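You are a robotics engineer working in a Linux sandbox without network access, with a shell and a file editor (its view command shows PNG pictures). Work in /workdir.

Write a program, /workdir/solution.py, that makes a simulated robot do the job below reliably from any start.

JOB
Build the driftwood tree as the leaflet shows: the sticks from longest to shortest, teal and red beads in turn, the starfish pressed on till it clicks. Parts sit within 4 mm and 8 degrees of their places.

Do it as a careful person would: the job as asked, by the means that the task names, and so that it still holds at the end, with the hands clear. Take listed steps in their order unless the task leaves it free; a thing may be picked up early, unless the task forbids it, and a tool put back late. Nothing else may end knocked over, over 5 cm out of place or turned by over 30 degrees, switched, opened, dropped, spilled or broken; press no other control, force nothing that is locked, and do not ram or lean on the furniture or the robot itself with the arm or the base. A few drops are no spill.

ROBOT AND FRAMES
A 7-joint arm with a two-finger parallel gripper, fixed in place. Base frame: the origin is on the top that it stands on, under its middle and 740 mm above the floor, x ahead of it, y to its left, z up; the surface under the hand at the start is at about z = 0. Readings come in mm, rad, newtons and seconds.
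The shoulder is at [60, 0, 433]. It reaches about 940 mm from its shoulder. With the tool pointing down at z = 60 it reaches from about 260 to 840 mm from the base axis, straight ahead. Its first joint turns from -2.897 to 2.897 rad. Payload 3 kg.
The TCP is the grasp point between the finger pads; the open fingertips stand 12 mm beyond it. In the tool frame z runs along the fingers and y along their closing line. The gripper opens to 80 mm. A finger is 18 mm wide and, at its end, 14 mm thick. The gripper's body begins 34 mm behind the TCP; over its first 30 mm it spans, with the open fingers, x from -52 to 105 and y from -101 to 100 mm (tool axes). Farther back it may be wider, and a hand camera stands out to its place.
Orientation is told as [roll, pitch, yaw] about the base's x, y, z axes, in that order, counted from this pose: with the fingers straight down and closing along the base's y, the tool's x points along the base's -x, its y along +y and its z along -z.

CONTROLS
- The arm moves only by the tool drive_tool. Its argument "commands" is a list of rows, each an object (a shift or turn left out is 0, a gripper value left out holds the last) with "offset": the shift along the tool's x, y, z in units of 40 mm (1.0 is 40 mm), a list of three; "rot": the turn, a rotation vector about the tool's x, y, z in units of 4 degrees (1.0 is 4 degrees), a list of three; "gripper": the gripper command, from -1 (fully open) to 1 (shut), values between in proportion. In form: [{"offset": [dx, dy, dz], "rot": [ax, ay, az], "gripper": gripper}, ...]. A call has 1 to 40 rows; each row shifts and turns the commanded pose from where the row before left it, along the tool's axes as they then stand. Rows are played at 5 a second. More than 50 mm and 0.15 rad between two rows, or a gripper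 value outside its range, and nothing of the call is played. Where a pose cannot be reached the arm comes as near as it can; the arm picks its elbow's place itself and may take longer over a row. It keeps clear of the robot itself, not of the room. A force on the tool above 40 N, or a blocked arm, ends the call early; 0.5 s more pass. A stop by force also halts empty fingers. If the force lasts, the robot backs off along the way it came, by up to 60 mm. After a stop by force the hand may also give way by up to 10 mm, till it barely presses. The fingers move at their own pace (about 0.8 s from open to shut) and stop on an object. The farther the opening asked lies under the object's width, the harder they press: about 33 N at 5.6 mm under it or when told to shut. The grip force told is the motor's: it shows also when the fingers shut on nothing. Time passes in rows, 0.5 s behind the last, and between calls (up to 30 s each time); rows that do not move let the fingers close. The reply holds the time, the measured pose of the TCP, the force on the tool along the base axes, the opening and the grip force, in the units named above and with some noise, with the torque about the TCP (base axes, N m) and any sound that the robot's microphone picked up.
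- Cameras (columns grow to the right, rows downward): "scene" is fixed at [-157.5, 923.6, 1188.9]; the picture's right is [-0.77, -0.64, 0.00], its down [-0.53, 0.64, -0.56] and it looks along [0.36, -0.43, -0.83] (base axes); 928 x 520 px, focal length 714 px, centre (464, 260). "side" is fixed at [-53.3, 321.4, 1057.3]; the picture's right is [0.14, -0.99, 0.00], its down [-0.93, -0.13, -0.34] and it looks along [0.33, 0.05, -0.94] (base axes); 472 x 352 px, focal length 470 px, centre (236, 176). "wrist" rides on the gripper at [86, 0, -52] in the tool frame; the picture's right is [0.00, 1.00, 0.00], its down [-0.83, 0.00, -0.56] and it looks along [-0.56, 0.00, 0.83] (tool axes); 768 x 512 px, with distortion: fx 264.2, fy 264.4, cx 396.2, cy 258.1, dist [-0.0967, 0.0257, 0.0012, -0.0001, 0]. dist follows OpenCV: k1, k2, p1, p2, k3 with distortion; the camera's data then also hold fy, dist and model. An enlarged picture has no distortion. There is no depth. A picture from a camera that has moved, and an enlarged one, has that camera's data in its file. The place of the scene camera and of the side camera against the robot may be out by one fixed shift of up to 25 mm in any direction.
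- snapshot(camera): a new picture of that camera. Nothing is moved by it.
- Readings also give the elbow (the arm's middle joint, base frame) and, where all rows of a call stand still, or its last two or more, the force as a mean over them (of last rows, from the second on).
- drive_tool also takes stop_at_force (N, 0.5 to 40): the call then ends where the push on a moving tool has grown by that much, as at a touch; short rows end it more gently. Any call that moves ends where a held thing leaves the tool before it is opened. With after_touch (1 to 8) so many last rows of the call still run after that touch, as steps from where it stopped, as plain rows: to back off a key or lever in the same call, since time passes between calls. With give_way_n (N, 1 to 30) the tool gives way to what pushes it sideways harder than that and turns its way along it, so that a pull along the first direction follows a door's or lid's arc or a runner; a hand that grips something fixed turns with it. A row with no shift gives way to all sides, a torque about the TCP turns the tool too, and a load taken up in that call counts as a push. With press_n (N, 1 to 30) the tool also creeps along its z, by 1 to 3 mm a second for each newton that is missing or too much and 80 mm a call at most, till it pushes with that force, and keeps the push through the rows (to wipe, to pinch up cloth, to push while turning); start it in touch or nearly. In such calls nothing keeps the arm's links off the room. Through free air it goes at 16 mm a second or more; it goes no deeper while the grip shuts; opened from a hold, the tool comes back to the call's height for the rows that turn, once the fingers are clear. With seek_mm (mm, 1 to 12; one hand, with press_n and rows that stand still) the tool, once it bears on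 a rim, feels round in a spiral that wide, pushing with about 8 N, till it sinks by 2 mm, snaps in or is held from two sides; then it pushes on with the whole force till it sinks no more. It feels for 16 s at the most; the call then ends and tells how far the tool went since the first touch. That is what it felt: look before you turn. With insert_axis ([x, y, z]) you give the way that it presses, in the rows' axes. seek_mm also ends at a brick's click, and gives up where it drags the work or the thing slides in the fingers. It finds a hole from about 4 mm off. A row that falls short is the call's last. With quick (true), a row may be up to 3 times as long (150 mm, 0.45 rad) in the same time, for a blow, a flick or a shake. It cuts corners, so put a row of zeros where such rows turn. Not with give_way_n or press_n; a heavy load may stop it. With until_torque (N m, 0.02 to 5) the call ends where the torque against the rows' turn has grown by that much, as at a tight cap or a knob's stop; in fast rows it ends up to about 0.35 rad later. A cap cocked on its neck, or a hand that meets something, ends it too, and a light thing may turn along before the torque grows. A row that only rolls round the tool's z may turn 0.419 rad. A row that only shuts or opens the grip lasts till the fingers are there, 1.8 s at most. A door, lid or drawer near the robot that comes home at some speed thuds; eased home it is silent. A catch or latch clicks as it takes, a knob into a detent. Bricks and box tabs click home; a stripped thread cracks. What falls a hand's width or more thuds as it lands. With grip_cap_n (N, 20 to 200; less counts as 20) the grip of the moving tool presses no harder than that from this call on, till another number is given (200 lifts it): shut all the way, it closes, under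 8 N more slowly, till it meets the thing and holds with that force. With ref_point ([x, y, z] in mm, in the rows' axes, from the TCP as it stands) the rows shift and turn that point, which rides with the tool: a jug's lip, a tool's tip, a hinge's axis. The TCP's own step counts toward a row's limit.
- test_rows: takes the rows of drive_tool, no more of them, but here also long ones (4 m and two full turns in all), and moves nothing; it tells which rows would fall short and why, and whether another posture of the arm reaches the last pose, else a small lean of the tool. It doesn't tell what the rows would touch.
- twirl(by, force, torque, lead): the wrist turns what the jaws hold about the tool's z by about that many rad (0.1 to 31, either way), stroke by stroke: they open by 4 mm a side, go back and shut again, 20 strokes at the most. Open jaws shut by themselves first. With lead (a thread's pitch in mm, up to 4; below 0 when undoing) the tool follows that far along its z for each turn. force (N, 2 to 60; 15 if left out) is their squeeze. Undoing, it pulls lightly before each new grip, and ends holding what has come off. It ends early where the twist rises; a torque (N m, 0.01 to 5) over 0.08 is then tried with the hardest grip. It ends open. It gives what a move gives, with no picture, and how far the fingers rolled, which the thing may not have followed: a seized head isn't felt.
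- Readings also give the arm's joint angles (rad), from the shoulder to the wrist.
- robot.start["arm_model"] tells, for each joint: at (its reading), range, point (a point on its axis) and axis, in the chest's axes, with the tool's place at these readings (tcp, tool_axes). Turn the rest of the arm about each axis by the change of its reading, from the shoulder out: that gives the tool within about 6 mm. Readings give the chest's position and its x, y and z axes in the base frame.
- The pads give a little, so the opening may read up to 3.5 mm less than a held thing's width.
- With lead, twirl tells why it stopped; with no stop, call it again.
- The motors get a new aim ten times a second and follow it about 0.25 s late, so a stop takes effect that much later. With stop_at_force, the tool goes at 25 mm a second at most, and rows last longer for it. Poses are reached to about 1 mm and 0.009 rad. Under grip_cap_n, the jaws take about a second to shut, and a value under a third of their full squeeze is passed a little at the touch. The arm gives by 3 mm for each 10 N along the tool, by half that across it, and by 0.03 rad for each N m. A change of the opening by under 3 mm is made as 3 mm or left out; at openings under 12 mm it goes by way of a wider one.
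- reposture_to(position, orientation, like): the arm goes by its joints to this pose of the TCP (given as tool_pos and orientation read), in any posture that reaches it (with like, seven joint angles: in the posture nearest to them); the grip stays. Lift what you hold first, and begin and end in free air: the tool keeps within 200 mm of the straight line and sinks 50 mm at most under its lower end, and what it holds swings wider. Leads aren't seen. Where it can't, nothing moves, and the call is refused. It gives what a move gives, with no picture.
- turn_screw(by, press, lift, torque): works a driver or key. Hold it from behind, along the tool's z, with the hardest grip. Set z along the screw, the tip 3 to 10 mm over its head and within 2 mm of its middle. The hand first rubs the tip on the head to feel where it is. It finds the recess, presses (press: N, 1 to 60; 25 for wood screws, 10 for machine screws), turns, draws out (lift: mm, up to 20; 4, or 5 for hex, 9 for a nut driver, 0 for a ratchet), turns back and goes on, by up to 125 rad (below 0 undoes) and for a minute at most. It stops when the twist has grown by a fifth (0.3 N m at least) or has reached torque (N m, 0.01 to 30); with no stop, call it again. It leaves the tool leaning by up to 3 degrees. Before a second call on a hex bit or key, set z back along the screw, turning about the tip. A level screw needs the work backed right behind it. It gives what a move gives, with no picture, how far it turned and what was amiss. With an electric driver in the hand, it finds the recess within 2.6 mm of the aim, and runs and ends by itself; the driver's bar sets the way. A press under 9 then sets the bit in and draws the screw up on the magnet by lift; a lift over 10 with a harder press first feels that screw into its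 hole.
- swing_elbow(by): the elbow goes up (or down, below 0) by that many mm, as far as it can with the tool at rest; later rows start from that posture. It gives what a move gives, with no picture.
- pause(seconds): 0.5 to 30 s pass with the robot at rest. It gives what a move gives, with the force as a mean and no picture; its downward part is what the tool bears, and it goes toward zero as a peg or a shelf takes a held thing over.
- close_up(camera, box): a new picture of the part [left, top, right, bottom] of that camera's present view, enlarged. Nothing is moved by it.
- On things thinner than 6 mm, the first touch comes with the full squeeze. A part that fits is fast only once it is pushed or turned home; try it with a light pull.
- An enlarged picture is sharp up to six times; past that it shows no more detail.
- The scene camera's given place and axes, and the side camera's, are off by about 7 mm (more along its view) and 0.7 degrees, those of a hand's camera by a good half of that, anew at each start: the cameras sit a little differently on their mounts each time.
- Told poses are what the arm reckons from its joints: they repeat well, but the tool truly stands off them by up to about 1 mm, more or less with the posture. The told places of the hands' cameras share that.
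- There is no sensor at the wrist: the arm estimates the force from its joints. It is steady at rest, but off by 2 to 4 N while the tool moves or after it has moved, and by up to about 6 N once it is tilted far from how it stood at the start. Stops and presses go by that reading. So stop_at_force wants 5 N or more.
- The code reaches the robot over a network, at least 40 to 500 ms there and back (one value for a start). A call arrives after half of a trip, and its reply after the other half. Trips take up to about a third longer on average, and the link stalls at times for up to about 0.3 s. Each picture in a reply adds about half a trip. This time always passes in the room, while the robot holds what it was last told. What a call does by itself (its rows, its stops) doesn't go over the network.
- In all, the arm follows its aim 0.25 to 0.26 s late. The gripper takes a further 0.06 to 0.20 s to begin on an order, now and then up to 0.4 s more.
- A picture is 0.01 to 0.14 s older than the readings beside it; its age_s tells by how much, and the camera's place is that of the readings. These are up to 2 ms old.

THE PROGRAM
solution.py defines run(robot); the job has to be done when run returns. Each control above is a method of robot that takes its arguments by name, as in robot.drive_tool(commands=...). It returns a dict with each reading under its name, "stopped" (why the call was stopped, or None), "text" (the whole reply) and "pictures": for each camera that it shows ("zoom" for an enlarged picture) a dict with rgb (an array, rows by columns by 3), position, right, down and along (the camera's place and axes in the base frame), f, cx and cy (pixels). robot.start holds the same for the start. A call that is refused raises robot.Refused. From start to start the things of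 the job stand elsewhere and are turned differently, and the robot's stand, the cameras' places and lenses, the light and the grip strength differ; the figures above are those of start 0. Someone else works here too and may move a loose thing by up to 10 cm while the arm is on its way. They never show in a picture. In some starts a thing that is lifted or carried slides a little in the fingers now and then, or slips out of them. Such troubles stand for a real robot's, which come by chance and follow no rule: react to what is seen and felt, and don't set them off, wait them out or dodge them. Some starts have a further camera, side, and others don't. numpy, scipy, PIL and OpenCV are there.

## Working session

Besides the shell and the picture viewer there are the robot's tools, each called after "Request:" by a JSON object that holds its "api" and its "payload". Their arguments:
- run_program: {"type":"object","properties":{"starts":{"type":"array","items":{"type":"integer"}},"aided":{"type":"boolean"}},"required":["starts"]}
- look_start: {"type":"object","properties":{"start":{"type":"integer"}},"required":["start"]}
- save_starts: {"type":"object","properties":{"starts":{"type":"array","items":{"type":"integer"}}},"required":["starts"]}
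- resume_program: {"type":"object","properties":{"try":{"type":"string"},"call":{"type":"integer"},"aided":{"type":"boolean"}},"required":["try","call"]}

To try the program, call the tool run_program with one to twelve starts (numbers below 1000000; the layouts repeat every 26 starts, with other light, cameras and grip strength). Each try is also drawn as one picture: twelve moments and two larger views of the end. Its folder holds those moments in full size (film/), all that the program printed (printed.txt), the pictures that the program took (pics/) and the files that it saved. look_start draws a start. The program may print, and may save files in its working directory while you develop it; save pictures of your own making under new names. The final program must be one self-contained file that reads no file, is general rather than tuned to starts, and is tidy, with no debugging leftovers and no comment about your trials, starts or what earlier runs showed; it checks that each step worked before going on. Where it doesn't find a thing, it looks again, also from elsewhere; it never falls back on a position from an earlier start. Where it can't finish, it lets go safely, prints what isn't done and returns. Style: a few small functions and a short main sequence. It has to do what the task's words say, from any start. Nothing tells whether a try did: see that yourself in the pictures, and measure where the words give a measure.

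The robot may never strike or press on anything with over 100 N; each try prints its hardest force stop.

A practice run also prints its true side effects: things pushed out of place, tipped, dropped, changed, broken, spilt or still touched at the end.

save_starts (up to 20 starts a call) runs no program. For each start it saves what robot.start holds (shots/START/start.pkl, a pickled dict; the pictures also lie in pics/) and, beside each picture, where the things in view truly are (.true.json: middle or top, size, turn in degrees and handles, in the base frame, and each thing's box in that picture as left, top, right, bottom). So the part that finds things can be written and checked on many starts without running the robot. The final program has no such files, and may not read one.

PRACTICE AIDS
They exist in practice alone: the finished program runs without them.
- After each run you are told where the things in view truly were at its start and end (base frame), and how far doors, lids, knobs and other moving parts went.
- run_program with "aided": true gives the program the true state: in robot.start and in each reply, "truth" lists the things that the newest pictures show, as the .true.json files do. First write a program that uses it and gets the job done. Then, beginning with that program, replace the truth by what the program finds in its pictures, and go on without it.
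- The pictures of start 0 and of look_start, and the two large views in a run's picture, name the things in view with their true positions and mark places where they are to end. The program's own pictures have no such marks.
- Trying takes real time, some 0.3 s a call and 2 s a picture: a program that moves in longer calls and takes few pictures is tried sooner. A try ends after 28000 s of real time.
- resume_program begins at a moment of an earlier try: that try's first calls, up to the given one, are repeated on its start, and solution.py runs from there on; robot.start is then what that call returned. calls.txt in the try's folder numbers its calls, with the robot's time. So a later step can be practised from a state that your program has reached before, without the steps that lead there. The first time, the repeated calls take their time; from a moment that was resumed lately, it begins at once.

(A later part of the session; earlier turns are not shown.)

View /workdir/runs/036_start19/film.png

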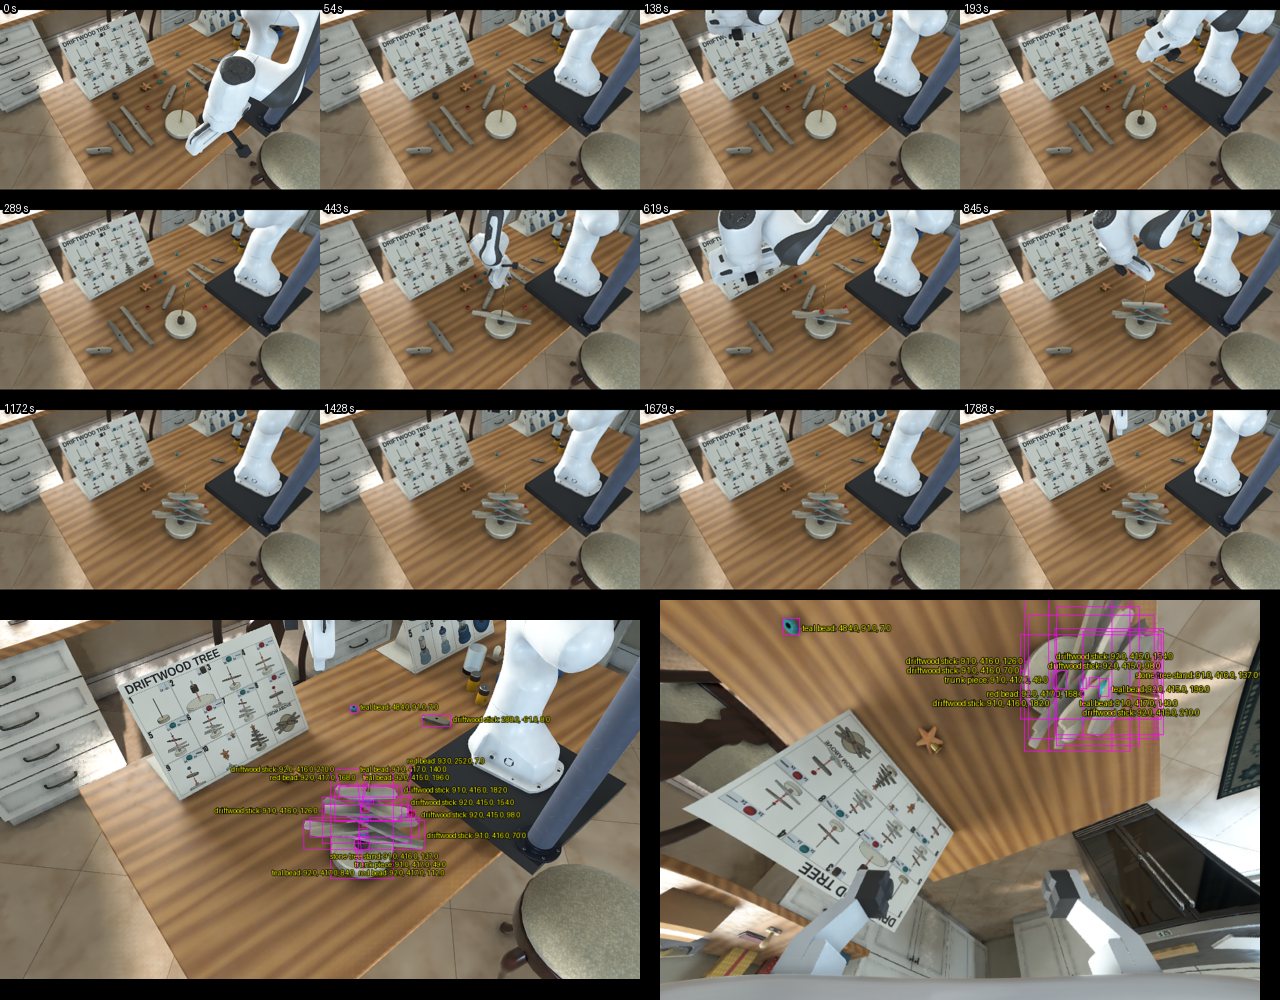

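```bash
cd /workdir && ls && wc -l src/*.py && cat build.sh && cat src/a_head.py src/f_arm.py
```

```text
build.sh
collect.py
cur.py
dbg.sh
dev.py
ed.py
fanset.pkl
heldset.py
kin.py
lg.py
lib0.py
maps.py
mont.py
pics
rect.py
rodset.py
rows.pkl
runs
shots
slides.py
solution.py
src
src_v1
src_v2
src_v3
src_v4
src_v5
starset.pkl
start0
t.py
t10.py
t11.py
t12.py
t13.py
t14.py
t15.py
t16.py
t2.py
t3.py
t4.py
t5.py
t6.py
t7.py
t8.py
t9.py
topview.py
truth.py
view
why.py
yaws.py
  134 src/a_head.py
   84 src/b_view.py
   89 src/c_parts.py
  199 src/d_fit.py
   85 src/debug.py
  196 src/e_table.py
  158 src/f_arm.py
  254 src/g_plan.py
  396 src/h_main.py
 1595 total
cat src/[a-z]_*.py > solution.py
[ "$1" = dev ] && cat src/debug.py >> solution.py
python3 -c "import ast;ast.parse(open('solution.py').read())"
"""Builds the driftwood tree: trunk, sticks and beads in turn, starfish on top.

Lengths are in mm and angles in degrees, joint angles aside. A pose is a 4 x 4
matrix in the base frame. A part's own frame lies at the lower mouth of its hole,
with z along the hole and x along a stick or across the starfish's plane.
"""
from collections import Counter
from copy import copy
from dataclasses import dataclass, field, replace
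from functools import partial
from itertools import islice, product

import cv2
import numpy as np
from numpy.linalg import inv
from scipy import ndimage
from scipy.optimize import least_squares
from scipy.spatial.transform import Rotation

# The kit in the leaflet's order: FAN maps the sticks' lengths to their angles from above.
FAN = {258: 2, 228: 23, 198: -18, 168: 13, 138: -20, 108: 15, 78: -3}
BEADS = ("teal", "red") * 3 + ("teal",)
STEPS = [("trunk", 0), *(step for length, bead in zip(FAN, BEADS) for step in (("stick", length), (bead, 0))),
         ("star", 0)]
HEIGHT = {"stand": 35.0, "trunk": 28.0, "stick": 15.0, "teal": 13.2, "red": 13.2, "star": 68.0}
WIDTH = {"stand": 140.0, "trunk": 31.0, "stick": 28.0, "teal": 22.0, "red": 22.0, "star": 68.0}
TINT = {"stick": (-0.25, -0.28, 0.1), "trunk": (-0.14, -0.22, -0.11),
        "teal": (-0.83, -0.37, 0.02), "red": (0.48, -0.25, -0.03)}
BEAD = (8.4, 0), (10.6, 3.1), (11.35, 6.6), (10.6, 10.1), (8.4, 13.2)
PROFILE = {"trunk": ((15.7, 0), (15.05, 28)), "teal": BEAD, "red": BEAD}
HOLE_RADIUS, ROD_RADIUS, ROD_TOP = 4.12, 3.0, 275.0

X, Y, Z = np.eye(3)
DOWN = np.diag([-1.0, 1.0, -1.0])
SHOULDER = np.array([60.0, 0.0])


class Trouble(Exception):
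    """A step did not work."""


# ---------------------------------------------------------------- geometry

def turn(axis, degrees):
    return Rotation.from_euler(axis, degrees, degrees=True).as_matrix()


def spin(vector):
    return Rotation.from_rotvec(vector, degrees=True).as_matrix()


def facing(yaw, tilt):
    """A tool orientation; a positive tilt raises the camera's side of the hand."""
    return turn("z", yaw) @ DOWN @ turn("y", tilt)


def frame(position, rotation=np.eye(3)):
    return np.vstack([np.column_stack([rotation, position]), [0, 0, 0, 1]])


def carry(pose, points):
    return points @ np.swapaxes(pose[..., :3, :3], -1, -2) + pose[..., None, :3, 3]


def heading(degrees):
    return np.stack([np.cos(np.radians(degrees)), np.sin(np.radians(degrees))], -1)


def bearing(vector):
    return np.degrees(np.arctan2(vector[..., 1], vector[..., 0]))


def wrap(degrees, period=360):
    return (degrees + period / 2) % period - period / 2


def at_height(xy, z):
    xy, z = np.broadcast_arrays(xy, np.asarray(z)[..., None])
    return np.concatenate([xy, z[..., :1]], -1)


def norm(vectors):
    return np.sqrt(np.einsum("...i,...i->...", vectors, vectors))


def unit(vectors):
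    return vectors / norm(vectors)[..., None]


def square(middle, half, step):
    """A grid of points around the middle."""
    ticks = np.arange(-half, half + step / 2, step)
    return middle + np.stack(np.meshgrid(ticks, ticks, indexing="ij"), -1)


def along(corners, step):
    """Points on the line through the corners, at most a step apart."""
    corners = np.array(corners, float)
    legs = [np.linspace(a, b, int(norm(b - a) / step) + 1, False) for a, b in zip(corners, corners[1:])]
    return np.concatenate(legs + [corners[-1:]])


@dataclass(eq=False)
class Part:
    """A thing of the kit. lying: the starfish is on its face. toppled: another part is on its side."""
    kind: str
    xy: np.ndarray
    yaw: float = 0.0
    length: float = 0.0
    lying: bool = False
    toppled: bool = False
    failures: int = 0
    moves: int = 0

    def attitude(self):
        """Its pose against the spot of the table that it rests on."""
        if self.toppled:
            return frame([0, HEIGHT[self.kind] / 2, WIDTH[self.kind] / 2 - 1], turn("x", 90))
        return frame(12.8 * self.lying * Z, turn("y", 99 * self.lying))

    def pose(self):
        return frame(at_height(self.xy, 0), turn("z", self.yaw)) @ self.attitude()

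    def bulk(self):
        """The room that it takes: two ends, a radius around the line between them, and a height."""
        ahead, across, radius = heading(self.yaw), heading(self.yaw + 90), WIDTH[self.kind] / 2
        if self.lying:
            return self.xy + np.outer([32, 33], ahead), radius + 1, 26
        if self.kind == "star":
            return self.xy + np.outer([-21, 21], across), 13, HEIGHT["star"]
        ends = self.xy + np.outer([-1, 1], ahead) * max(self.length / 2 - 11, 0)
        return ends, radius, 2 * radius if self.toppled else HEIGHT[self.kind]


# ---------------------------------------------------------------- the arm

class Chain:
    """The arm's kinematics, for many postures at once."""

    def __init__(self, start):
        model, chest = start["arm_model"], np.array(start["chest position"])
        self.at, (self.low, self.high) = np.array(model["at"]), np.array(model["range"]).T
        self.points, self.axes = model["point"] + chest, unit(np.array(model["axis"]))
        self.tool = frame(model["tcp"] + chest, Rotation.from_matrix(np.transpose(model["tool_axes"])).as_matrix())

    def forward(self, joints):
        """The tool's poses, and a point and the direction of each joint's axis."""
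        pose, points, axes = np.tile(np.eye(4), (len(joints), 1, 1)), [], []
        for point, axis, angles in zip(self.points, self.axes, (joints - self.at).T):
            points.append(pose[:, :3] @ np.append(point, 1))
            axes.append(pose[:, :3, :3] @ axis)
            pose[:, :3, :3] = pose[:, :3, :3] @ Rotation.from_rotvec(np.outer(angles, axis)).as_matrix()
            pose[:, :3, 3] = points[-1] - pose[:, :3, :3] @ point
        return pose @ self.tool, np.stack(points, 1), np.stack(axes, 1)

    def inverse(self, poses, joints=None):
        """Joint angles for the poses, with the elbow up and the joints off their limits; and which are reached."""
        if joints is None:
            azimuth, _, yaw = np.radians(polar(poses).T[:3])
            joints = np.outer(azimuth, np.eye(7)[0]) - np.outer(yaw, np.eye(7)[6]) + (0, 0.3, 0, 2, 0, 0.8, 0)
        for round_ in range(30):
            now, points, axes = self.forward(joints)
            twist = Rotation.from_matrix(poses[:, :3, :3] @ now[:, :3, :3].swapaxes(1, 2)).as_rotvec()
            error = np.hstack([(poses - now)[:, :3, 3] / 300, twist])[..., None]
            effect = np.concatenate([np.cross(axes, now[:, None, :3, 3] - points) / 300, axes], 2)
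            undo = effect @ inv(effect.swapaxes(1, 2) @ effect + 1e-3 * np.eye(6))
            pull = np.clip(joints, self.low + 0.4, self.high - 0.4) - joints * (1, 1, 1.3, 1, 1, 1, 1)
            pull = pull[..., None] * 0.3 * (round_ < 24)
            step = (pull + undo @ (error - effect.swapaxes(1, 2) @ pull))[..., 0]
            step /= np.maximum(1, np.abs(step).max(1, keepdims=True) / 0.4)
            joints = np.clip(joints + step, self.low + 0.06, self.high - 0.06)
        return joints, norm(error[..., 0]) < 3e-3

    def bulk(self, joints):
        """Points on the undersides of balls that cover the wrist and the forearm."""
        tool, points, axes = self.forward(joints)
        balls = [(tool[:, :3, 3] - back * tool[:, :3, 2], 50) for back in (180, 238)]
        balls += [(points[:, 5] - back * axes[:, 4] + side * axes[:, 5], radius) for back, side, radius in (
            (0, -3, 54), (0, 38, 54), (0, 79, 54), (65, 80, 38), (115, 75, 38), (165, 55, 46), (210, 0, 62), (290, 0, 62))]
        share = np.linspace(0, 1, 110)
        bowl = at_height(np.sqrt(share)[:, None] * heading(137.5 * np.arange(110)), -np.sqrt(1 - share))
        return np.concatenate([middle[:, None] + radius * bowl for middle, radius in balls], 1)


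def polar(poses):
    """Azimuth and distance from the shoulder, yaw against the azimuth, tilt and height."""
    out = poses[..., :2, 3] - SHOULDER
    yaw = wrap(bearing(poses[..., :2, 1]) - bearing(out) - 135) + 45
    tilt = np.degrees(np.arctan2(poses[..., 2, 0], -poses[..., 2, 2]))
    return np.stack([bearing(out), norm(out), yaw, tilt, poses[..., 2, 3]], -1)


def posed(azimuth, distance, yaw, tilt, z):
    return frame(at_height(SHOULDER + distance * heading(azimuth), z), facing(azimuth + yaw, tilt))


def raised(pose, z=None):
    """The pose at another height; by default high enough to pass over everything."""
    z = 365 + max(0, -100 * pose[2, 0] - 10) if z is None else z
    return frame(at_height(pose[:2, 3], z), pose[:3, :3])


class Arm:
    """Moves the hand and takes its pictures."""

    def __init__(self, robot):
        self.robot, self.chain, self.mount = robot, Chain(robot.start), np.eye(4)
        self.load, self.way_out = None, []
        self.lens = View(robot.start["pictures"]["wrist"], 80, self.mount)
        self.note(robot.start)

    def note(self, reply):
        self.pose = frame(reply["tool_pos"], Rotation.from_euler("xyz", reply["orientation"]).as_matrix() @ DOWN)
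        self.joints, self.gap, self.reply = np.array(reply["joint angles"]), reply["finger_gap"], reply

    def rows(self, poses, step, angle):
        rows = []
        for last, pose in zip([self.pose, *poses], poses):
            change = inv(last) @ pose
            shift, twist = change[:3, 3], Rotation.from_matrix(change[:3, :3]).as_rotvec(degrees=True)
            count = int(max(norm(shift) / step, norm(twist) / angle)) + 1
            rows += [{"offset": list(spin(-twist * k / count) @ shift / count / 40), "rot": list(twist / count / 4)}
                     for k in range(count)]
        return rows

    def reaches(self, *poses):
        return "would fall short" not in self.robot.test_rows(commands=self.rows(poses, 2000, 90))["text"]

    def move(self, *poses, step=35, **options):
        """Goes through the poses in straight lines; tells whether nothing stopped it."""
        rows = self.rows(poses, step, 7)
        for first in range(0, len(rows), 40):
            self.note(self.robot.drive_tool(commands=rows[first:first + 40], **options))
            if self.reply["stopped"]:
                return False
        return True

    def go(self, *poses, **options):
        if not self.move(*poses, **options):
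            raise Trouble(f"the arm was stopped: {self.reply['stopped']}")

    def settle(self, pose):
        """Goes to the pose as exactly as the arm can tell."""
        for _ in range(4):
            self.go(pose)
            if norm((pose - self.pose)[:3, 3]) < 0.35:
                return

    def withdraw(self):
        """Goes up to the travelling height, by the way that it came down."""
        way = [pose for pose in self.way_out if pose[2, 3] > self.pose[2, 3]]
        if way or self.pose[2, 3] < raised(self.pose)[2, 3] - 10:
            self.go(*way or [raised(self.pose)], step=25)
        self.way_out = []

    def travel(self, pose, joints=None):
        """Swings about the shoulder, high over the table, and arrives in the wanted posture."""
        self.withdraw()
        scale = np.array([10, 1, 5, 5, 1])
        corners = along([polar(self.pose) * scale, polar(pose) * scale], 34)[1:-1] / scale
        self.go(*(posed(*corner) for corner in corners), pose)
        joints = self.chain.inverse(pose[None])[0][0] if joints is None else joints
        if np.abs(joints - self.joints).max() > 0.12 or norm((pose - self.pose)[:3, 3]) > 5:
            angles = Rotation.from_matrix(pose[:3, :3] @ DOWN).as_euler("xyz")
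            try:
                self.note(self.robot.reposture_to(position=list(pose[:3, 3]), orientation=list(angles), like=list(joints)))
            except self.robot.Refused:
                pass

    def grip(self, gap):
        self.note(self.robot.drive_tool(commands=[{"gripper": float(1 - min(gap, 80) / 40)}]))

    def lost_load(self):
        return self.gap < self.load[1].width - 5

    def release(self):
        self.grip(self.load[1].opening)
        self.load = None

    def view(self):
        return View(self.robot.snapshot(camera="wrist")["pictures"]["wrist"], self.gap, self.mount)

    def close_view(self, point, radius):
        """An enlarged view of everything within the radius of a point."""
        point = carry(self.lens.tool @ inv(self.pose), point)[0]
        half = np.clip(self.lens.picture["f"] * radius / ((point - self.lens.eye) @ self.lens.axes[:, 2]), 45, 250)
        size, half = np.array(self.lens.rgb.shape[1::-1]), half * np.array([1.5, 1])
        middle = np.clip(self.lens.project(point), half, size - half)
        box = [int(side) for side in (*(middle - half), *(middle + half))]
        return View(self.robot.close_up(camera="wrist", box=box)["pictures"]["zoom"], self.gap, self.mount)
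```

```bash
cd /workdir && cat src/g_plan.py
```

```text
# ---------------------------------------------------------------- choosing grasps and ways

CROWDING_COST = np.array([0, 0.5, 2.5, np.inf])


def prism(corners, ys):
    outline = along([*corners, corners[0]], 4)
    return np.concatenate([np.insert(outline, 1, y, axis=1) for y in ys])


HAND = np.concatenate([
    prism([(-29, -113), (-20, -34), (20, -34), (29, -113)], np.linspace(-101, 101, 17)),
    prism([(-52, -84), (-52, -46), (-29, -46)], (-16, -8, 0, 8, 16)),
    prism([(28, -88), (79, -70), (78, -62), (97, -49), (111, -70), (92, -83), (30, -103)], (-14, -7, 0, 7, 14)),
    *(at_height(46 * heading(np.arange(0, 360, 10)), z) for z in (-110, -125, -140, -155)),
    prism([(-25, -150), (-25, -112), (25, -112), (25, -150)], (-90, -78, -66, -54))])


def hand_points(gap):
    """Points on the hand, the camera and the fingers, in the tool's frame."""
    fingers = [(x, side * (gap / 2 + depth * min(14.5 + 0.3 * (12 - z), 27)), z) for x, side, depth, z in
               product((-9, -3, 3, 9), (-1, 1), (0, 0.5, 1), (12, 7, 2, -4, -12, -20, -28))]
    return np.concatenate([HAND, fingers])


def part_points(part):
    """Points on a part, in its own frame."""
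    ends, radius, height = Part(part.kind, np.zeros(2), 0, part.length).bulk()
    if part.kind == "star":
        return np.concatenate([circle(13, 0, 12)[:, 0], 34 * Z + circle(33, 0, 5)[:, 0, ::-1]])
    outline = (along(ends, 10)[:, None] + (radius - 5) * heading(np.arange(0, 360, 60) + 30)).reshape(-1, 2)
    return np.concatenate([at_height(outline, 0), at_height(outline, height)])


@dataclass(eq=False)
class Grasp:
    """hold is the part's pose in the tool's frame; drag is how the closing fingers move it on the table."""
    hold: np.ndarray
    width: float
    opening: float
    cost: float
    drag: np.ndarray = field(default_factory=lambda: np.eye(4))

    def lever(self):
        """How far from the hole the fingers are."""
        return norm(inv(self.hold)[:2, 3])


def grasp_at(part, xy, yaw, tilt, width, cost, z=None):
    """A grasp, given against the part as it lies; by default the fingertips stay just above the wood."""
    tool = frame(at_height(xy, z or 1.8 + heading(abs(tilt)) @ (12, 9)), facing(yaw, tilt))
    return Grasp(inv(tool) @ part.attitude(), width, width + 13, cost)


def notch_grasp(star, notch, yaw, tilt):
    """Takes the lying starfish between its arms; notch 0 has the fingers on both sides of the socket."""
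    xy = (33.5, 0) - (9.7 - np.sign(90 - yaw) * 7 * np.tan(np.radians(tilt))) * heading(72 * notch)
    askew = tilt - 9 * heading(72 * notch + yaw)[0]
    return grasp_at(star, xy, 72 * notch + yaw, tilt, 40, (askew / 9) ** 2 + 2 * (notch != 0))


def grasps(part, tilts=(0, 7, 15, 25, 35, 42), from_end=34):
    """Grasps with which the camera sees the part's hole and the hand can bring it to the rod.

    A stick that is held just beside its hole is apt to swing when it is let go.
    """
    if part.lying:
        return [notch_grasp(part, 0, 0, tilt) for tilt in (-10, 0, 5, 9, 13, 18)]
    if part.kind == "star":
        return [grasp_at(part, (0, 0), 90, tilt, 11, abs(tilt - 20) / 60 + (z - 42) / 8, z)
                for z, tilt in product((42, 48), tilts) if tilt < 40]
    offsets = {0: 0, 14: 1.5, -25: 1, 33: 0.1, 50: 0.2, -60: 0.25, 63: 0.25, 90: 1.4}
    return [grasp_at(part, (x, 0), 0, tilt, WIDTH[part.kind], offsets[x] + max(15 - tilt - x / 3, 0) / 25)
            for x, tilt in product(offsets, tilts)
            if abs(x) <= max(part.length / 2 - from_end, 0) and (tilt < 40 or part.length / 2 - x < 55)]


def rough_grasps(part):
    """Grasps that are good enough to move a part out of a tight spot."""
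    if part.lying:
        return [notch_grasp(part, *way) for way in product((0, 2, 3), (0, 180), (-14, -9, -5, 0, 5, 9, 13, 18))]
    found = grasps(part, (-33, -25, -17, -8, 0, 7, 15, 25, 35, 45), 30)
    drags = [(0, -19), (0, 19)] + [*product((-25, 25), (-14, 0, 14)), (-45, 0), (45, 0)] * bool(part.length)
    if part.kind in PROFILE:
        found += [grasp_at(part, (x, 0), 0, tilt, WIDTH[part.kind], 1) for x, tilt in ((-4, -33), (4, 51), (5, 54))]
    pairs = product(list(found), drags)
    if part.kind == "star":
        pairs = product(grasps(part, (-17, -8, 0, 8, 17)), product((-65, -50, -30, 30, 50, 65), [0]))
    for grasp, (angle, shift) in pairs:
        pivot = frame(inv(grasp.hold)[:3, 3])
        drag = pivot @ frame(np.zeros(3), turn("z", angle)) @ frame(shift * Y) @ inv(pivot)
        opening = (grasp.width + 18 * heading(abs(angle))[1]) / heading(angle)[0] + 2 * abs(shift) + 11
        found.append(replace(grasp, drag=drag, opening=min(opening, 80), cost=grasp.cost + 3 + abs(angle) / 20))
    return found


def righting_grasps(part):
    """For a toppled stick, poses with one finger beside it; for a round part, steep grasps across its hole."""
    if part.kind == "stick":
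        return [grasp_at(part, (0, y), 0, tilt, 67, abs(tilt) / 30, 17 + heading(abs(tilt)) @ (12, 9))
                for y, tilt in product((-28, 28), (-15, 0, 15, 30))]
    return [grasp_at(part, (0, 0), 90, tilt, WIDTH[part.kind], tilt < 0) for tilt in (-30, -20, 35, 45)]


def turned(part):
    """The part in all the turns that look the same."""
    step = 360 if part.lying else 15 if part.kind in PROFILE and not part.toppled else 180
    return [replace(part, yaw=part.yaw + extra) for extra in range(0, 360, step)]


def hand_costs(rate, poses, part, grasp):
    """How crowded it is for the hand and the part at each pose; inf where they would touch something."""
    points = np.concatenate([hand_points(grasp.opening), carry(grasp.hold, part_points(part))])
    return CROWDING_COST[rate(carry(poses, points))]


def arm_costs(chain, rate, poses, costs, joints=None):
    """The costs of the poses with the arm's awkwardness added, and the joint angles for them."""
    free, angles, costs = np.isfinite(costs), np.zeros((len(poses), 7)), np.array(costs)
    if free.any():
        angles[free], reached = chain.inverse(poses[free], None if joints is None else np.tile(joints, (free.sum(), 1)))
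        slack = np.minimum(angles[free] - chain.low, chain.high - angles[free]).min(1)
        costs[free] += np.where(reached, CROWDING_COST[rate(chain.bulk(angles[free]))], np.inf)
        costs[free] += 3 * np.maximum(0.35 - slack, 0) + 0.3 * np.abs(angles[free, 2]) + 0.03 * np.abs(angles[free, 6])
    return costs, angles


def way_up(chain, rate, part, grasp, pose, joints):
    """A free way from a grasp on the table to the travelling height, and the joint angles up there; or None."""
    azimuth, distance, _, tilt, _ = polar(pose)
    lift, back = part.bulk()[2] + 22 - pose[2, 3], -14 * (tilt > 48) * pose[:2, 2]
    shifts = [np.zeros(2)] * bool(distance > 300) + [
        max(350 - distance, 60) * heading(azimuth + angle) for angle in (0, 35, -35, 75, -75, 120, -120, 180)]
    for shift in shifts:
        top = raised(frame(at_height(shift, 0)) @ pose)
        corners = pose[:3, 3] + [(0, 0, 0), (*back, lift), (*(shift * 55 / max(norm(shift), 55)), lift + 3), (*shift, 200)]
        corners = [*corners, top[:3, 3]]
        poses = np.array([frame(point, pose[:3, :3]) for point in along(corners, 14)[1:]])
        costs, angles = arm_costs(chain, rate, poses, hand_costs(rate, poses, part, grasp), joints)
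        if np.isfinite(costs).all() and np.abs(np.diff(angles, axis=0)).max() < 0.3 and polar(top)[1] > 295:
            return [frame(corner, pose[:3, :3]) for corner in corners], angles[-1]
    return None


def table_options(chain, table, part, spots, choice):
    """Spot, grasp, way up and posture for each way to have the part in hand at one of the spots, the best first.

    The order is shuffled a little for a part that has given trouble more than once.
    """
    rate, places = table.crowding(part), np.array([spot.pose() for spot in spots])
    poses = [places @ grasp.drag @ inv(grasp.hold) for grasp in choice]
    whims = np.random.default_rng(part.failures).random(len(choice)) * np.clip(part.failures - 1, 0, 3)
    costs = [hand_costs(rate, pose, part, grasp) + grasp.cost + whim for pose, grasp, whim in zip(poses, choice, whims)]
    poses = np.reshape(poses, (-1, 4, 4))
    costs, angles = arm_costs(chain, rate, poses, np.ravel(costs))
    for index in np.argsort(costs)[:min(40, np.isfinite(costs).sum())]:
        grasp, spot = choice[index // len(spots)], spots[index % len(spots)]
        way = way_up(chain, rate, spot, grasp, poses[index], angles[index])
        if way:
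            yield spot, grasp, *way


def lookouts(pose, part):
    """Two poses beside the one that holds the part over the rod's tip; the camera sees the tip from both."""
    over = raised(pose, pose[2, 3] + ROD_TOP + 14 - (pose @ part)[2, 3])
    side = np.clip(0.55 * norm((part - View.LENS)[:3, 3]), 58, 95)
    return [over @ frame(side * Y), over @ frame(-side * Y)]


def lowest(table, part, grasp):
    """The height to which the part can be brought down the rod before the rod's tip meets the hand."""
    around = carry(inv(grasp.hold), np.concatenate([hand_points(grasp.width), [(0, 0, -200)]]))
    depth = np.min(around[norm(around[:, :2]) < 6.5, 2], initial=300) - 6
    return table.tops()[-1] if part.kind == "star" else max(table.tops()[-1] + 0.7, ROD_TOP - depth)


def rod_options(chain, table, part, choice, direction):
    """For each grasp the cost, the tool's pose and the posture of the best way to let go on the rod."""
    rate, seat, poses, costs = table.crowding(part, True), table.tops()[-1], [], []
    if part.kind == "stick":
        yaws, extra = direction + FAN[part.length] + np.array([0, 180]), 0
    else:
        yaws = direction + np.arange(0, 360, 15 if part.kind == "star" else 30)
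        extra = 8 * (np.abs(wrap(yaws - direction - 90, 180)) > 1) * (part.kind == "star")
    for grasp in choice:
        z = lowest(table, part, grasp)
        low = [frame(at_height(table.stand.xy, z), turn("z", yaw)) @ inv(grasp.hold) for yaw in yaws]
        poses.append(np.array([[pose, *lookouts(pose, grasp.hold), raised(pose)] for pose in low]))
        costs.append(hand_costs(rate, poses[-1], part, grasp) + np.reshape(extra + (z - seat) / (30 if part.length else 70), (-1, 1)))
    costs, angles = arm_costs(chain, table.crowding(part), np.reshape(poses, (-1, 4, 4)), np.ravel(costs))
    angles = angles.reshape(len(choice), -1, 4, 7)
    costs = np.where(np.ptp(angles, axis=2).max(2) < 1.3, costs.reshape(len(choice), -1, 4).max(2), np.inf)
    return [(costs[k, best], poses[k][best, 0], angles[k, best, 3]) for k, best in enumerate(costs.argmin(1))]


def direct_options(chain, table, part):
    """The ways to take a part so that it can go straight onto the rod."""
    choice = grasps(part)
    choice = [replace(grasp, cost=grasp.cost + option[0])
              for grasp, option in zip(choice, rod_options(chain, table, part, choice, table.direction))]
    return table_options(chain, table, part, turned(part), choice)


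def blocked_parts(chain, table):
    """Plays the rest of the build through; gives the parts that could not be taken directly in their turn."""
    future = copy(table)
    while part := len(future.tree) < len(STEPS) and future.next_part():
        if part.toppled or not any(direct_options(chain, future, part)):
            yield part
        future.stack(part, table.direction + FAN.get(part.length, 0))


def best_direction(chain, table):
    """The direction for the sticks that is easy to build and overhangs the fewest loose parts."""
    def cost(direction):
        tree = replace(table.stand, kind="stick", length=max(FAN))
        fan = np.concatenate([along(replace(tree, length=length, yaw=direction + angle).bulk()[0], 10)
                              for length, angle in FAN.items()])
        total = sum(4 * np.exp((45 - norm(fan - part.xy).min()) / 20) for part in table.parts if part.kind != "trunk")
        for part in table.parts:
            if part.kind == "star" or part.length in list(FAN)[:3]:
                usual = [grasp for grasp in grasps(part) if grasp.cost < 0.3][-3:]
                total += min(20, *(option[0] for option in rod_options(chain, table, part, usual, direction)))
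        return total
    return min(range(0, 180, 12), key=cost)


def free_spots(table, part):
    """Places on open wood, within easy reach, to put a part down."""
    room, spots = table.room(part), []
    for _ in range(8):
        xy = table.GRID.reshape(-1, 2)[room.argmax()]
        room[norm(table.GRID - xy) < 50] = -np.inf
        yaws = bearing(xy - SHOULDER) + np.arange(-90, 91 if part.lying else 270, 30)
        spots += [replace(part, xy=xy, yaw=yaw) for yaw in yaws]
    return spots


def slide_options(chain, table, part):
    """Like table_options, for shut fingertips that press on the part and slide it to the spot."""
    rate, room, height = table.crowding(part), table.room(part), 14.5 if part.lying else part.bulk()[2]
    offsets = {33 * part.lying + side * max(part.length / 2 - 17, 0) for side in (-1, 1)}
    presses = [grasp_at(part, (x, 0), yaw, tilt, 0, tilt / 20 + abs(x) / 100, height + heading(tilt) @ (12, 9))
               for x, yaw, tilt in product(offsets, range(0, 360, 15), (0, 12, 25))]
    presses = [replace(press, opening=0) for press in presses]
    goals = part.xy + np.multiply.outer((40, 80, 130, 190), heading(part.yaw + np.arange(0, 360, 15))).reshape(-1, 2)
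    tracks = [(goal, np.array([replace(part, xy=xy).pose() for xy in along([part.xy, goal], 15)[1:]]))
              for goal in goals[np.argsort(-room[table.cells(goals)])]]
    for goal, track in [pair for pair in tracks if rate(carry(pair[1], part_points(part))).max() < 3][:16]:
        choice = [replace(press, cost=press.cost + hand_costs(rate, track @ inv(press.hold), part, press).max())
                  for press in presses]
        for spot, press, *_ in islice(table_options(chain, table, part, [replace(part, xy=goal)], choice), 3):
            yield from ((spot, *option[1:]) for option in table_options(chain, table, part, [part], [press]))
```

```bash
cd /workdir && cat src/h_main.py && cat t13.py
```

```text
# ---------------------------------------------------------------- looking

def survey(arm, table):
    """Looks over the whole table, from other places too if something is missing; tells whether all is there."""
    pairs = []
    arm.grip(80)
    for distance, first in ((470, -99), (600, -82), (370, -82)):
        azimuths = np.arange(first, 100, 33) * (1 if polar(arm.pose)[0] < 0 else -1)
        for azimuth, yaw in zip(azimuths, (90, -90) * 4):
            arm.travel(posed(azimuth, distance, yaw, 22, 410))
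            left = arm.view()
            arm.go(arm.pose @ frame(40 * Y))
            pairs.append((left, arm.view()))
        if not table.stand:
            arm.mount = true_mount(Plan(view.mounted(np.eye(4))) for pair in pairs for view in pair)
        pairs = [[view.mounted(arm.mount) for view in pair] for pair in pairs]
        points = np.concatenate([relief(*pair) for pair in pairs])
        if table.take_stock([Plan(view) for pair in pairs for view in pair], points):
            return True
    return False


def plan_over(arm, xy):
    """A picture of a place from above."""
    azimuth, distance = bearing(xy - SHOULDER), np.clip(norm(xy - SHOULDER), 350, 660)
    arm.travel(posed(azimuth, distance, 90 if polar(arm.pose)[2] > -20 else -90, 22, 365))
    return Plan(arm.view())


def look_at(arm, table, part):
    """Looks at a part and its surroundings; tells whether the part is seen."""
    plan = plan_over(arm, part.xy)
    if part in table.refresh(plan) and part.kind != "star":
        return True
    seen = star_in([plan], part.xy, 150) if part.kind == "star" else part.failures and table.toppled_in([plan], part)
    if seen and part.kind in PROFILE:
        view = arm.close_view(at_height(seen.xy, 12), 30)
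        guesses = [replace(seen, toppled=False), *(replace(seen, yaw=yaw) for yaw in range(0, 360, 15))]
        seen = max((outline_fit(view, guess) for guess in guesses), key=lambda pair: pair[0])[1]
    if seen:
        part.xy, part.yaw, part.lying, part.toppled = seen.xy, seen.yaw, seen.lying, seen.toppled
    return bool(seen)


def measured(arm, spot):
    """The spot of a part on the table as a close view shows it, or None if the part is not there."""
    pose, height = spot.pose(), HEIGHT[spot.kind]
    if spot.kind == "star" or spot.toppled:
        share, spot = outline_fit(arm.close_view(carry(pose, height / 2.2 * Z)[0], 16 + height / 2), spot)
        return spot if share > 0.25 else None
    view = arm.close_view(at_height(spot.xy, height), 22)
    pose = hole_fit(view, spot.kind, pose, np.array([5, 5, 10, 0, 0, 0]))
    if pose is None or abs(pose[2, 3]) > 2 + 0.1 * (view.eye[2] - height):
        return None
    steep = view.eye[2] > height + 60
    return replace(spot, xy=view.onto(carry(pose, height * Z)[0], height) if steep else pose[:2, 3])


def held(arm):
    """The grasp as a close view shows it now."""
    part, grasp = arm.load
    meant, roll = arm.pose @ grasp.hold, 10 * (part.kind in PROFILE)
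    if part.kind == "star":
        view = arm.close_view(carry(meant, 20 * Z)[0], 42)
        pose, share = fit([view], star_outline, meant, np.array([3, 3, 3, 4, 4, 4]), (4, 2, 1, 0.6))
        fast = share > 0.18
    else:
        view = arm.close_view(carry(meant, HEIGHT[part.kind] * Z)[0], 20)
        pose = hole_fit(view, part.kind, meant, np.array([3, 3, 2, roll, roll, 0]))
        lean, shift = (np.inf, np.inf) if pose is None else norm((pose - meant)[:3, 2:].T)
        fast = max(20 * lean, shift - grasp.lever() / 20) < 5 + min(part.failures, 3)
    if not fast or arm.lost_load():
        raise Trouble(f"the {part.kind} has slipped")
    return replace(grasp, hold=inv(arm.pose) @ (frame(pose[:3, 3], meant[:3, :3]) if roll else pose))


def find_rod(arm, table, pose, joints):
    """Measures the rod's tip from both sides of the held part; if it is not there, looks for the stone first."""
    for _ in range(2):
        pose = frame(at_height(table.stand.xy - (pose @ arm.load[1].hold)[:2, 3], 0)) @ pose
        arm.travel(raised(pose), joints)
        views = []
        for lookout in lookouts(pose, held(arm).hold):
            arm.go(lookout)
            views.append(arm.close_view(at_height(table.stand.xy, ROD_TOP - 10), 28))
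        xy = rod_fit(views, table.stand.xy, max(table.tops()[-1] + 4, 245))
        if xy is not None:
            table.stand.xy = xy
            return
        table.follow_stand(plan_over(arm, table.stand.xy))
    raise Trouble("the rod is not where it was seen")


def sits(arm, table):
    """Whether the newest part is seen around the rod, on top of the others; the trunk is told by its darkness."""
    plan, ring = plan_over(arm, table.stand.xy), heading(np.arange(0, 360, 20))
    top, stone = at_height(table.stand.xy + 7.5 * ring, table.tops()[-1]), at_height(table.stand.xy + 50 * ring, 35)
    kind = min(("stick", "teal", "red"), key=lambda kind: np.median(norm(plan.behind(plan.tint, top) - TINT[kind])))
    dark = np.median(plan.behind(plan.light, stone)) - np.median(plan.behind(plan.light, top)) > 0.62
    return table.tree[-1].kind == ("trunk" if kind == "stick" and dark else kind)


# ---------------------------------------------------------------- handling

def first_reachable(arm, options):
    """Goes over the first option whose way down the robot itself also accepts."""
    for spot, grasp, way, joints in islice(options, 8):
        arm.travel(way[-1], joints)
        if arm.reaches(*way[::-1]):
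            return spot, grasp, way
    return None


def touch_down(arm, pose):
    """Feels down toward a pose and a little beyond; tells whether the hand came to rest near it."""
    free = arm.move(raised(pose, pose[2, 3] + 3), stop_at_force=7)
    free = free and arm.move(raised(pose, pose[2, 3] - 6), step=1, stop_at_force=6)
    return not free and arm.pose[2, 3] < pose[2, 3] + 14


def pick(arm, part, options):
    """Takes the part and lifts it; tells whether there was a way to."""
    chosen = first_reachable(arm, options)
    if not chosen:
        return False
    spot, grasp, way = chosen
    arm.grip(grasp.opening)
    arm.way_out = way[1:]
    arm.go(way[3], *([way[2] + 0.4 * (way[3] - way[2])] if part.kind == "star" else way[2:0:-1]))
    seen = measured(arm, spot)
    if not seen or norm(seen.xy - spot.xy) > 7 + min(part.failures, 4):
        raise Trouble(f"the {part.kind} is not where it was seen")
    way[:2] = [seen.pose() @ inv(spot.pose()) @ pose for pose in way[:2]]
    arm.way_out = way[1:]
    arm.go(*way[2:0:-1] if part.kind == "star" else way[1:2])
    arm.settle(way[1])
    if not arm.move(way[0], stop_at_force=8) and arm.pose[2, 3] > way[0][2, 3] + 2.5:
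        raise Trouble(f"the fingers met something above the {part.kind}")
    hold = inv(arm.pose) @ seen.pose() @ grasp.drag
    arm.grip(0)
    if not -10 < arm.gap - grasp.width < 4:
        arm.grip(grasp.opening)
        raise Trouble(f"the fingers did not close on the {part.kind}")
    arm.load = part, replace(grasp, hold=hold, width=arm.gap, opening=grasp.width + 13, drag=np.eye(4))
    arm.withdraw()
    return True


def put_down(arm, table):
    """Lays the held part on open wood, or else back where it was."""
    part, grasp = arm.load
    for last in False, False, False, True:
        spots = [replace(part)] if last else free_spots(table, part)
        chosen = first_reachable(arm, table_options(arm.chain, table, part, spots, [grasp]))
        if chosen:
            spot, _, way = chosen
            arm.way_out = way[1:]
            arm.go(*way[3:0:-1])
            if touch_down(arm, way[0]) or last:
                arm.release()
                part.xy, part.yaw = spot.xy, spot.yaw
                return arm.withdraw()
            table.clutter[norm(table.GRID - spot.xy) < 60] += table.OFF_TABLE
    raise Trouble(f"there is no room to put the {part.kind} down")


def reach_for(arm, part, options):
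    """Brings the hand to just above the first option that can be reached; gives its spot and its pose."""
    chosen = first_reachable(arm, options)
    if not chosen:
        raise Trouble(f"the hand cannot get at the {part.kind}")
    spot, grasp, way = chosen
    arm.grip(grasp.opening)
    arm.way_out = way[1:]
    arm.go(*way[3:0:-1])
    return spot, way[0]


def slide_out(arm, table, part):
    """Slides a part that the hand does not fit around toward open wood."""
    spot, pose = reach_for(arm, part, slide_options(arm.chain, table, part))
    if not touch_down(arm, pose):
        raise Trouble(f"the {part.kind} is not where it was seen")
    arm.way_out, start = [], arm.pose
    arm.move(raised(start, start[2, 3] - 1), frame(at_height(spot.xy - part.xy, -1)) @ start, step=3, stop_at_force=20)
    part.xy = part.xy + (arm.pose - start)[:2, 3]
    arm.withdraw()


def set_upright(arm, table, part):
    """Gets a toppled part back on its face: a stick by a rising push at its top, a round one by a turn of the hand."""
    options = list(islice(table_options(arm.chain, table, part, turned(part), righting_grasps(part)), 4))
    if options and part.kind == "stick":
        _, pose = reach_for(arm, part, options)
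        arm.go(pose, stop_at_force=7)
        arm.way_out = []
        arm.move(frame(at_height(22 * unit(pose[:2, 3] - part.xy), 12)) @ pose, stop_at_force=7)
    elif pick(arm, part, options):
        tilt, part.toppled = polar(arm.pose)[3], False
        arm.load = part, grasp_at(part, (0, 0), 0, tilt - 65 * np.sign(tilt), arm.gap, 0)
        put_down(arm, table)
    else:
        slide_out(arm, table, part)


def enter(arm, table, yaw):
    """Feels the held part's hole onto the rod's tip; gives the grasp that did it."""
    for nudge in (0, 0), *(2 * heading(np.arange(45, 360, 90))):
        grasp = held(arm)
        over = frame(at_height(table.stand.xy + nudge, ROD_TOP + 4), turn("z", yaw)) @ inv(grasp.hold)
        arm.go(raised(over, over[2, 3] + 8))
        arm.settle(over)
        free = arm.move(raised(over, over[2, 3] - 13), step=2.5, stop_at_force=7)
        if free or (arm.pose @ grasp.hold)[2, 3] < ROD_TOP - 6:
            return held(arm) if grasp.lever() > 20 else grasp
        arm.go(raised(arm.pose, over[2, 3] + 8))
    raise Trouble(f"the {arm.load[0].kind} does not go onto the rod")


def press_home(arm, seat):
    """Pushes the starfish down to about this height of the tool; tells whether it clicked."""
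    arm.move(raised(arm.pose, seat), step=1, stop_at_force=6)
    z = arm.pose[2, 3]
    while not any(sound in str(arm.reply.get("heard")) for sound in ("snap", "click")):
        z -= 0.6
        if z < seat - 12 or arm.reply["wrist_force"][2] > 31:
            return False
        arm.move(raised(arm.pose, z))
    return True


def thread(arm, table):
    """Puts the held part on the rod and lowers it as far as the hand can follow."""
    part, grasp = arm.load
    (cost, pose, joints), = rod_options(arm.chain, table, part, [grasp], table.direction)
    if not np.isfinite(cost):
        raise Trouble(f"the hand cannot bring the {part.kind} to the rod")
    yaw = bearing((pose @ grasp.hold)[:2, 0])
    find_rod(arm, table, pose, joints)
    try:
        grasp = enter(arm, table, yaw)
        z = arm.pose[2, 3] + lowest(table, part, grasp) - (arm.pose @ grasp.hold)[2, 3]
        if part.kind == "star":
            table.clicked = press_home(arm, z)
        else:
            arm.move(raised(arm.pose, z), stop_at_force=12)
    except Trouble:
        if not arm.lost_load():
            raise
    table.stack(part, yaw)
    arm.release()
    if part.kind == "star":
        arm.grip(80)
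        arm.go(arm.pose @ frame(-45 * Z))
    arm.withdraw()


def turn_back(arm, table, swing, slack):
    """Turns the newest stick about the rod, loosely between the fingers: a squeeze would drive its tapered end out."""
    stick, below, rod = table.tree[-1], copy(table), at_height(table.stand.xy, 0)
    below.tree = table.tree[:-1]
    choice = [grasp for grasp in grasps(stick, (-20, 0, 15, 25, 35, 42), 20)
              if lowest(below, stick, grasp) < below.tops()[-1] + 1]
    cost, pose, joints = min(rod_options(arm.chain, below, stick, choice, table.direction + swing), key=lambda way: way[0])
    if np.isfinite(cost):
        arm.travel(raised(pose), joints)
        arm.grip(45)
        arm.go(raised(pose, pose[2, 3] + 35))
        if arm.move(pose, stop_at_force=7):
            arm.grip(WIDTH["stick"] - 2)
            angle = np.copysign(min(abs(swing) + slack, 25), -swing)
            arm.move(frame(rod, turn("z", angle)) @ frame(-rod) @ pose, step=3, stop_at_force=9)
            arm.grip(45)
        arm.withdraw()


def straighten(arm, table):
    """Checks the newest stick's direction and corrects it if it has swung about the rod."""
    stick, place = table.tree[-1], at_height(table.stand.xy, table.tops()[-2])
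    for slack in range(1, 7):
        swing = wrap(stick_yaw(plan_over(arm, table.stand.xy).view, stick.length, place) - stick.yaw, 180)
        if abs(swing) < 3.5:
            return
        turn_back(arm, table, swing, slack)
    print(f"The stick of {stick.length} mm may still be turned.")


# ---------------------------------------------------------------- the job

def locate(arm, table, part):
    """Looks at a part and sets it upright if it has toppled; tells whether it is seen."""
    for _ in range(4):
        seen = look_at(arm, table, part)
        if not part.toppled or not seen:
            return seen
        set_upright(arm, table, part)
    raise Trouble(f"the {part.kind} stays on its side")


def move_aside(arm, table, part):
    """Moves a part from a tight spot to open wood, or else a neighbour that hems it in."""
    part.moves += 1
    for loose in part, *table.neighbours(part):
        locate(arm, table, loose)
        if pick(arm, loose, table_options(arm.chain, table, loose, turned(loose), rough_grasps(loose))):
            return put_down(arm, table)
    slide_out(arm, table, part)


def add(arm, table, part):
    """One try at putting a part on the tree. If it is not seen there, it is looked for on the table."""
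    locate(arm, table, part)
    if not pick(arm, part, direct_options(arm.chain, table, part)):
        part.failures += part.moves > 1
        return move_aside(arm, table, part)
    thread(arm, table)
    if not (table.clicked if part.kind == "star" else sits(arm, table)):
        top = table.tree.pop()
        table.parts.append(replace(top, xy=table.stand.xy, failures=part.failures + 1))
        if survey(arm, table) or (part.kind, part.length) not in table.missing():
            return
        table.stack(top, top.yaw)
    if part.kind == "stick":
        straighten(arm, table)


def next_job(arm, table):
    """What to do next, and with which part: before a stick goes on, what it could put out of reach is moved aside."""
    if not table.next_part():
        survey(arm, table)
    part = table.next_part()
    for other in blocked_parts(arm.chain, table) if part and part.kind == "stick" else []:
        if other is not part and other.moves < 3:
            return move_aside, other
    return add, part


def recover(arm, table, part):
    """Gets the hand up and empty, and finds out where the part now is."""
    arm.note(arm.robot.pause(seconds=1))
    part, grasp = arm.load or (part, None)
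    if grasp and arm.lost_load():
        part.xy = (arm.pose @ grasp.hold)[:2, 3]
        arm.release()
    arm.withdraw()
    if arm.load:
        put_down(arm, table)
    part.failures += 1
    if part in table.parts and not (look_at(arm, table, part) and part.failures % 3):
        survey(arm, table)


def build(arm, table):
    """Adds the parts in their order, as long as there is progress."""
    effort, part = Counter(), None
    while (step := len(table.tree)) < len(STEPS) and effort[step] < 50:
        try:
            effort[step] += 1
            if part:
                recover(arm, table, part)
            job, part = next_job(arm, table)
            if not part:
                return
            effort[step] += 3 * (job is add)
            job(arm, table, part)
            part = None
        except (Trouble, arm.robot.Refused) as trouble:
            print(f"Trying again: {trouble}.")


def finish(arm, table):
    """Presses on the starfish's top if it has not clicked yet, and takes the hand away."""
    azimuth, distance = polar(table.stand.pose())[:2]
    if len(table.tree) == len(STEPS) and not table.clicked:
        arm.travel(posed(azimuth, distance, 0, 0, 365))
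        arm.grip(0)
        table.clicked = press_home(arm, table.tops()[-1] + 11)
    if arm.load:
        put_down(arm, table)
    arm.travel(posed(azimuth - np.copysign(25, azimuth), 450, 0, 0, 420))


def run(robot):
    arm, table = Arm(robot), Table()
    try:
        survey(arm, table)
        if table.stand:
            table.direction = best_direction(arm.chain, table)
            build(arm, table)
            finish(arm, table)
    except (Trouble, robot.Refused) as trouble:
        print(f"Stopped: {trouble}.")
    undone = [f"{kind} {length or ''}".strip() for kind, length in STEPS[len(table.tree):]]
    undone += ["the starfish's click"] * (not table.clicked)
    print("Not done: " + ", ".join(undone) if undone else "The tree is built.")
import dev,lg,numpy as np,sys,time
C=dev.code(); from cur import *
run,xy=sys.argv[1],eval(sys.argv[2])
L=lg.log(run)
chain=Chain(L['start'])
parts,stand,cl=L['tables'][0]
table=Table(); table.parts,table.stand,table.clutter=[Part(**p) for p in parts],Part(**stand),np.float32(cl); table.proven[:]=1
part=min(table.parts,key=lambda p:norm(p.xy-xy)); print(part)
for s,g,w,j in islice(table_options(chain,table,part,turned(part),rough_grasps(part)),4):
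    print('option',np.round(polar(w[0])[2:]),np.round(w[2][:3,3]-w[0][:3,3]),round(g.cost,1),round(g.opening))
rate=table.crowding(part); rows=[]; G=rough_grasps(part); S=turned(part)
poses=np.array([spot.pose()@g.drag@inv(g.hold) for g in G for spot in S]); J,OK=chain.inverse(poses); print('   reachable',OK.sum(),'of',len(OK))
for k in range(len(OK)):
    g,spot,pose=G[k//len(S)],S[k%len(S)],poses[k]
    hp=np.concatenate([hand_points(g.opening),carry(g.hold,part_points(part))]); P=carry(pose,hp)
    bad=rate(P[:,None])==3; B=chain.bulk(J[k:k+1])[0]; bb=rate(B[:,None])==3
    rows.append((bad.sum()+bb.sum(),OK[k],np.round(polar(pose)[1:4]),np.round(pose[:2,3]-part.xy),round(g.cost,1),bad.sum(),np.round(hp[bad][:1]),np.round(P[bad][:1]),bb.sum(),np.nonzero(bb)[0][:1]//110,np.round(B[bb][:1]),np.round(J[k],2)))
for ok in (True,False):
  for r in sorted([r for r in rows if r[1]==ok],key=lambda r:r[0])[:10]: print('   ',*r)
```

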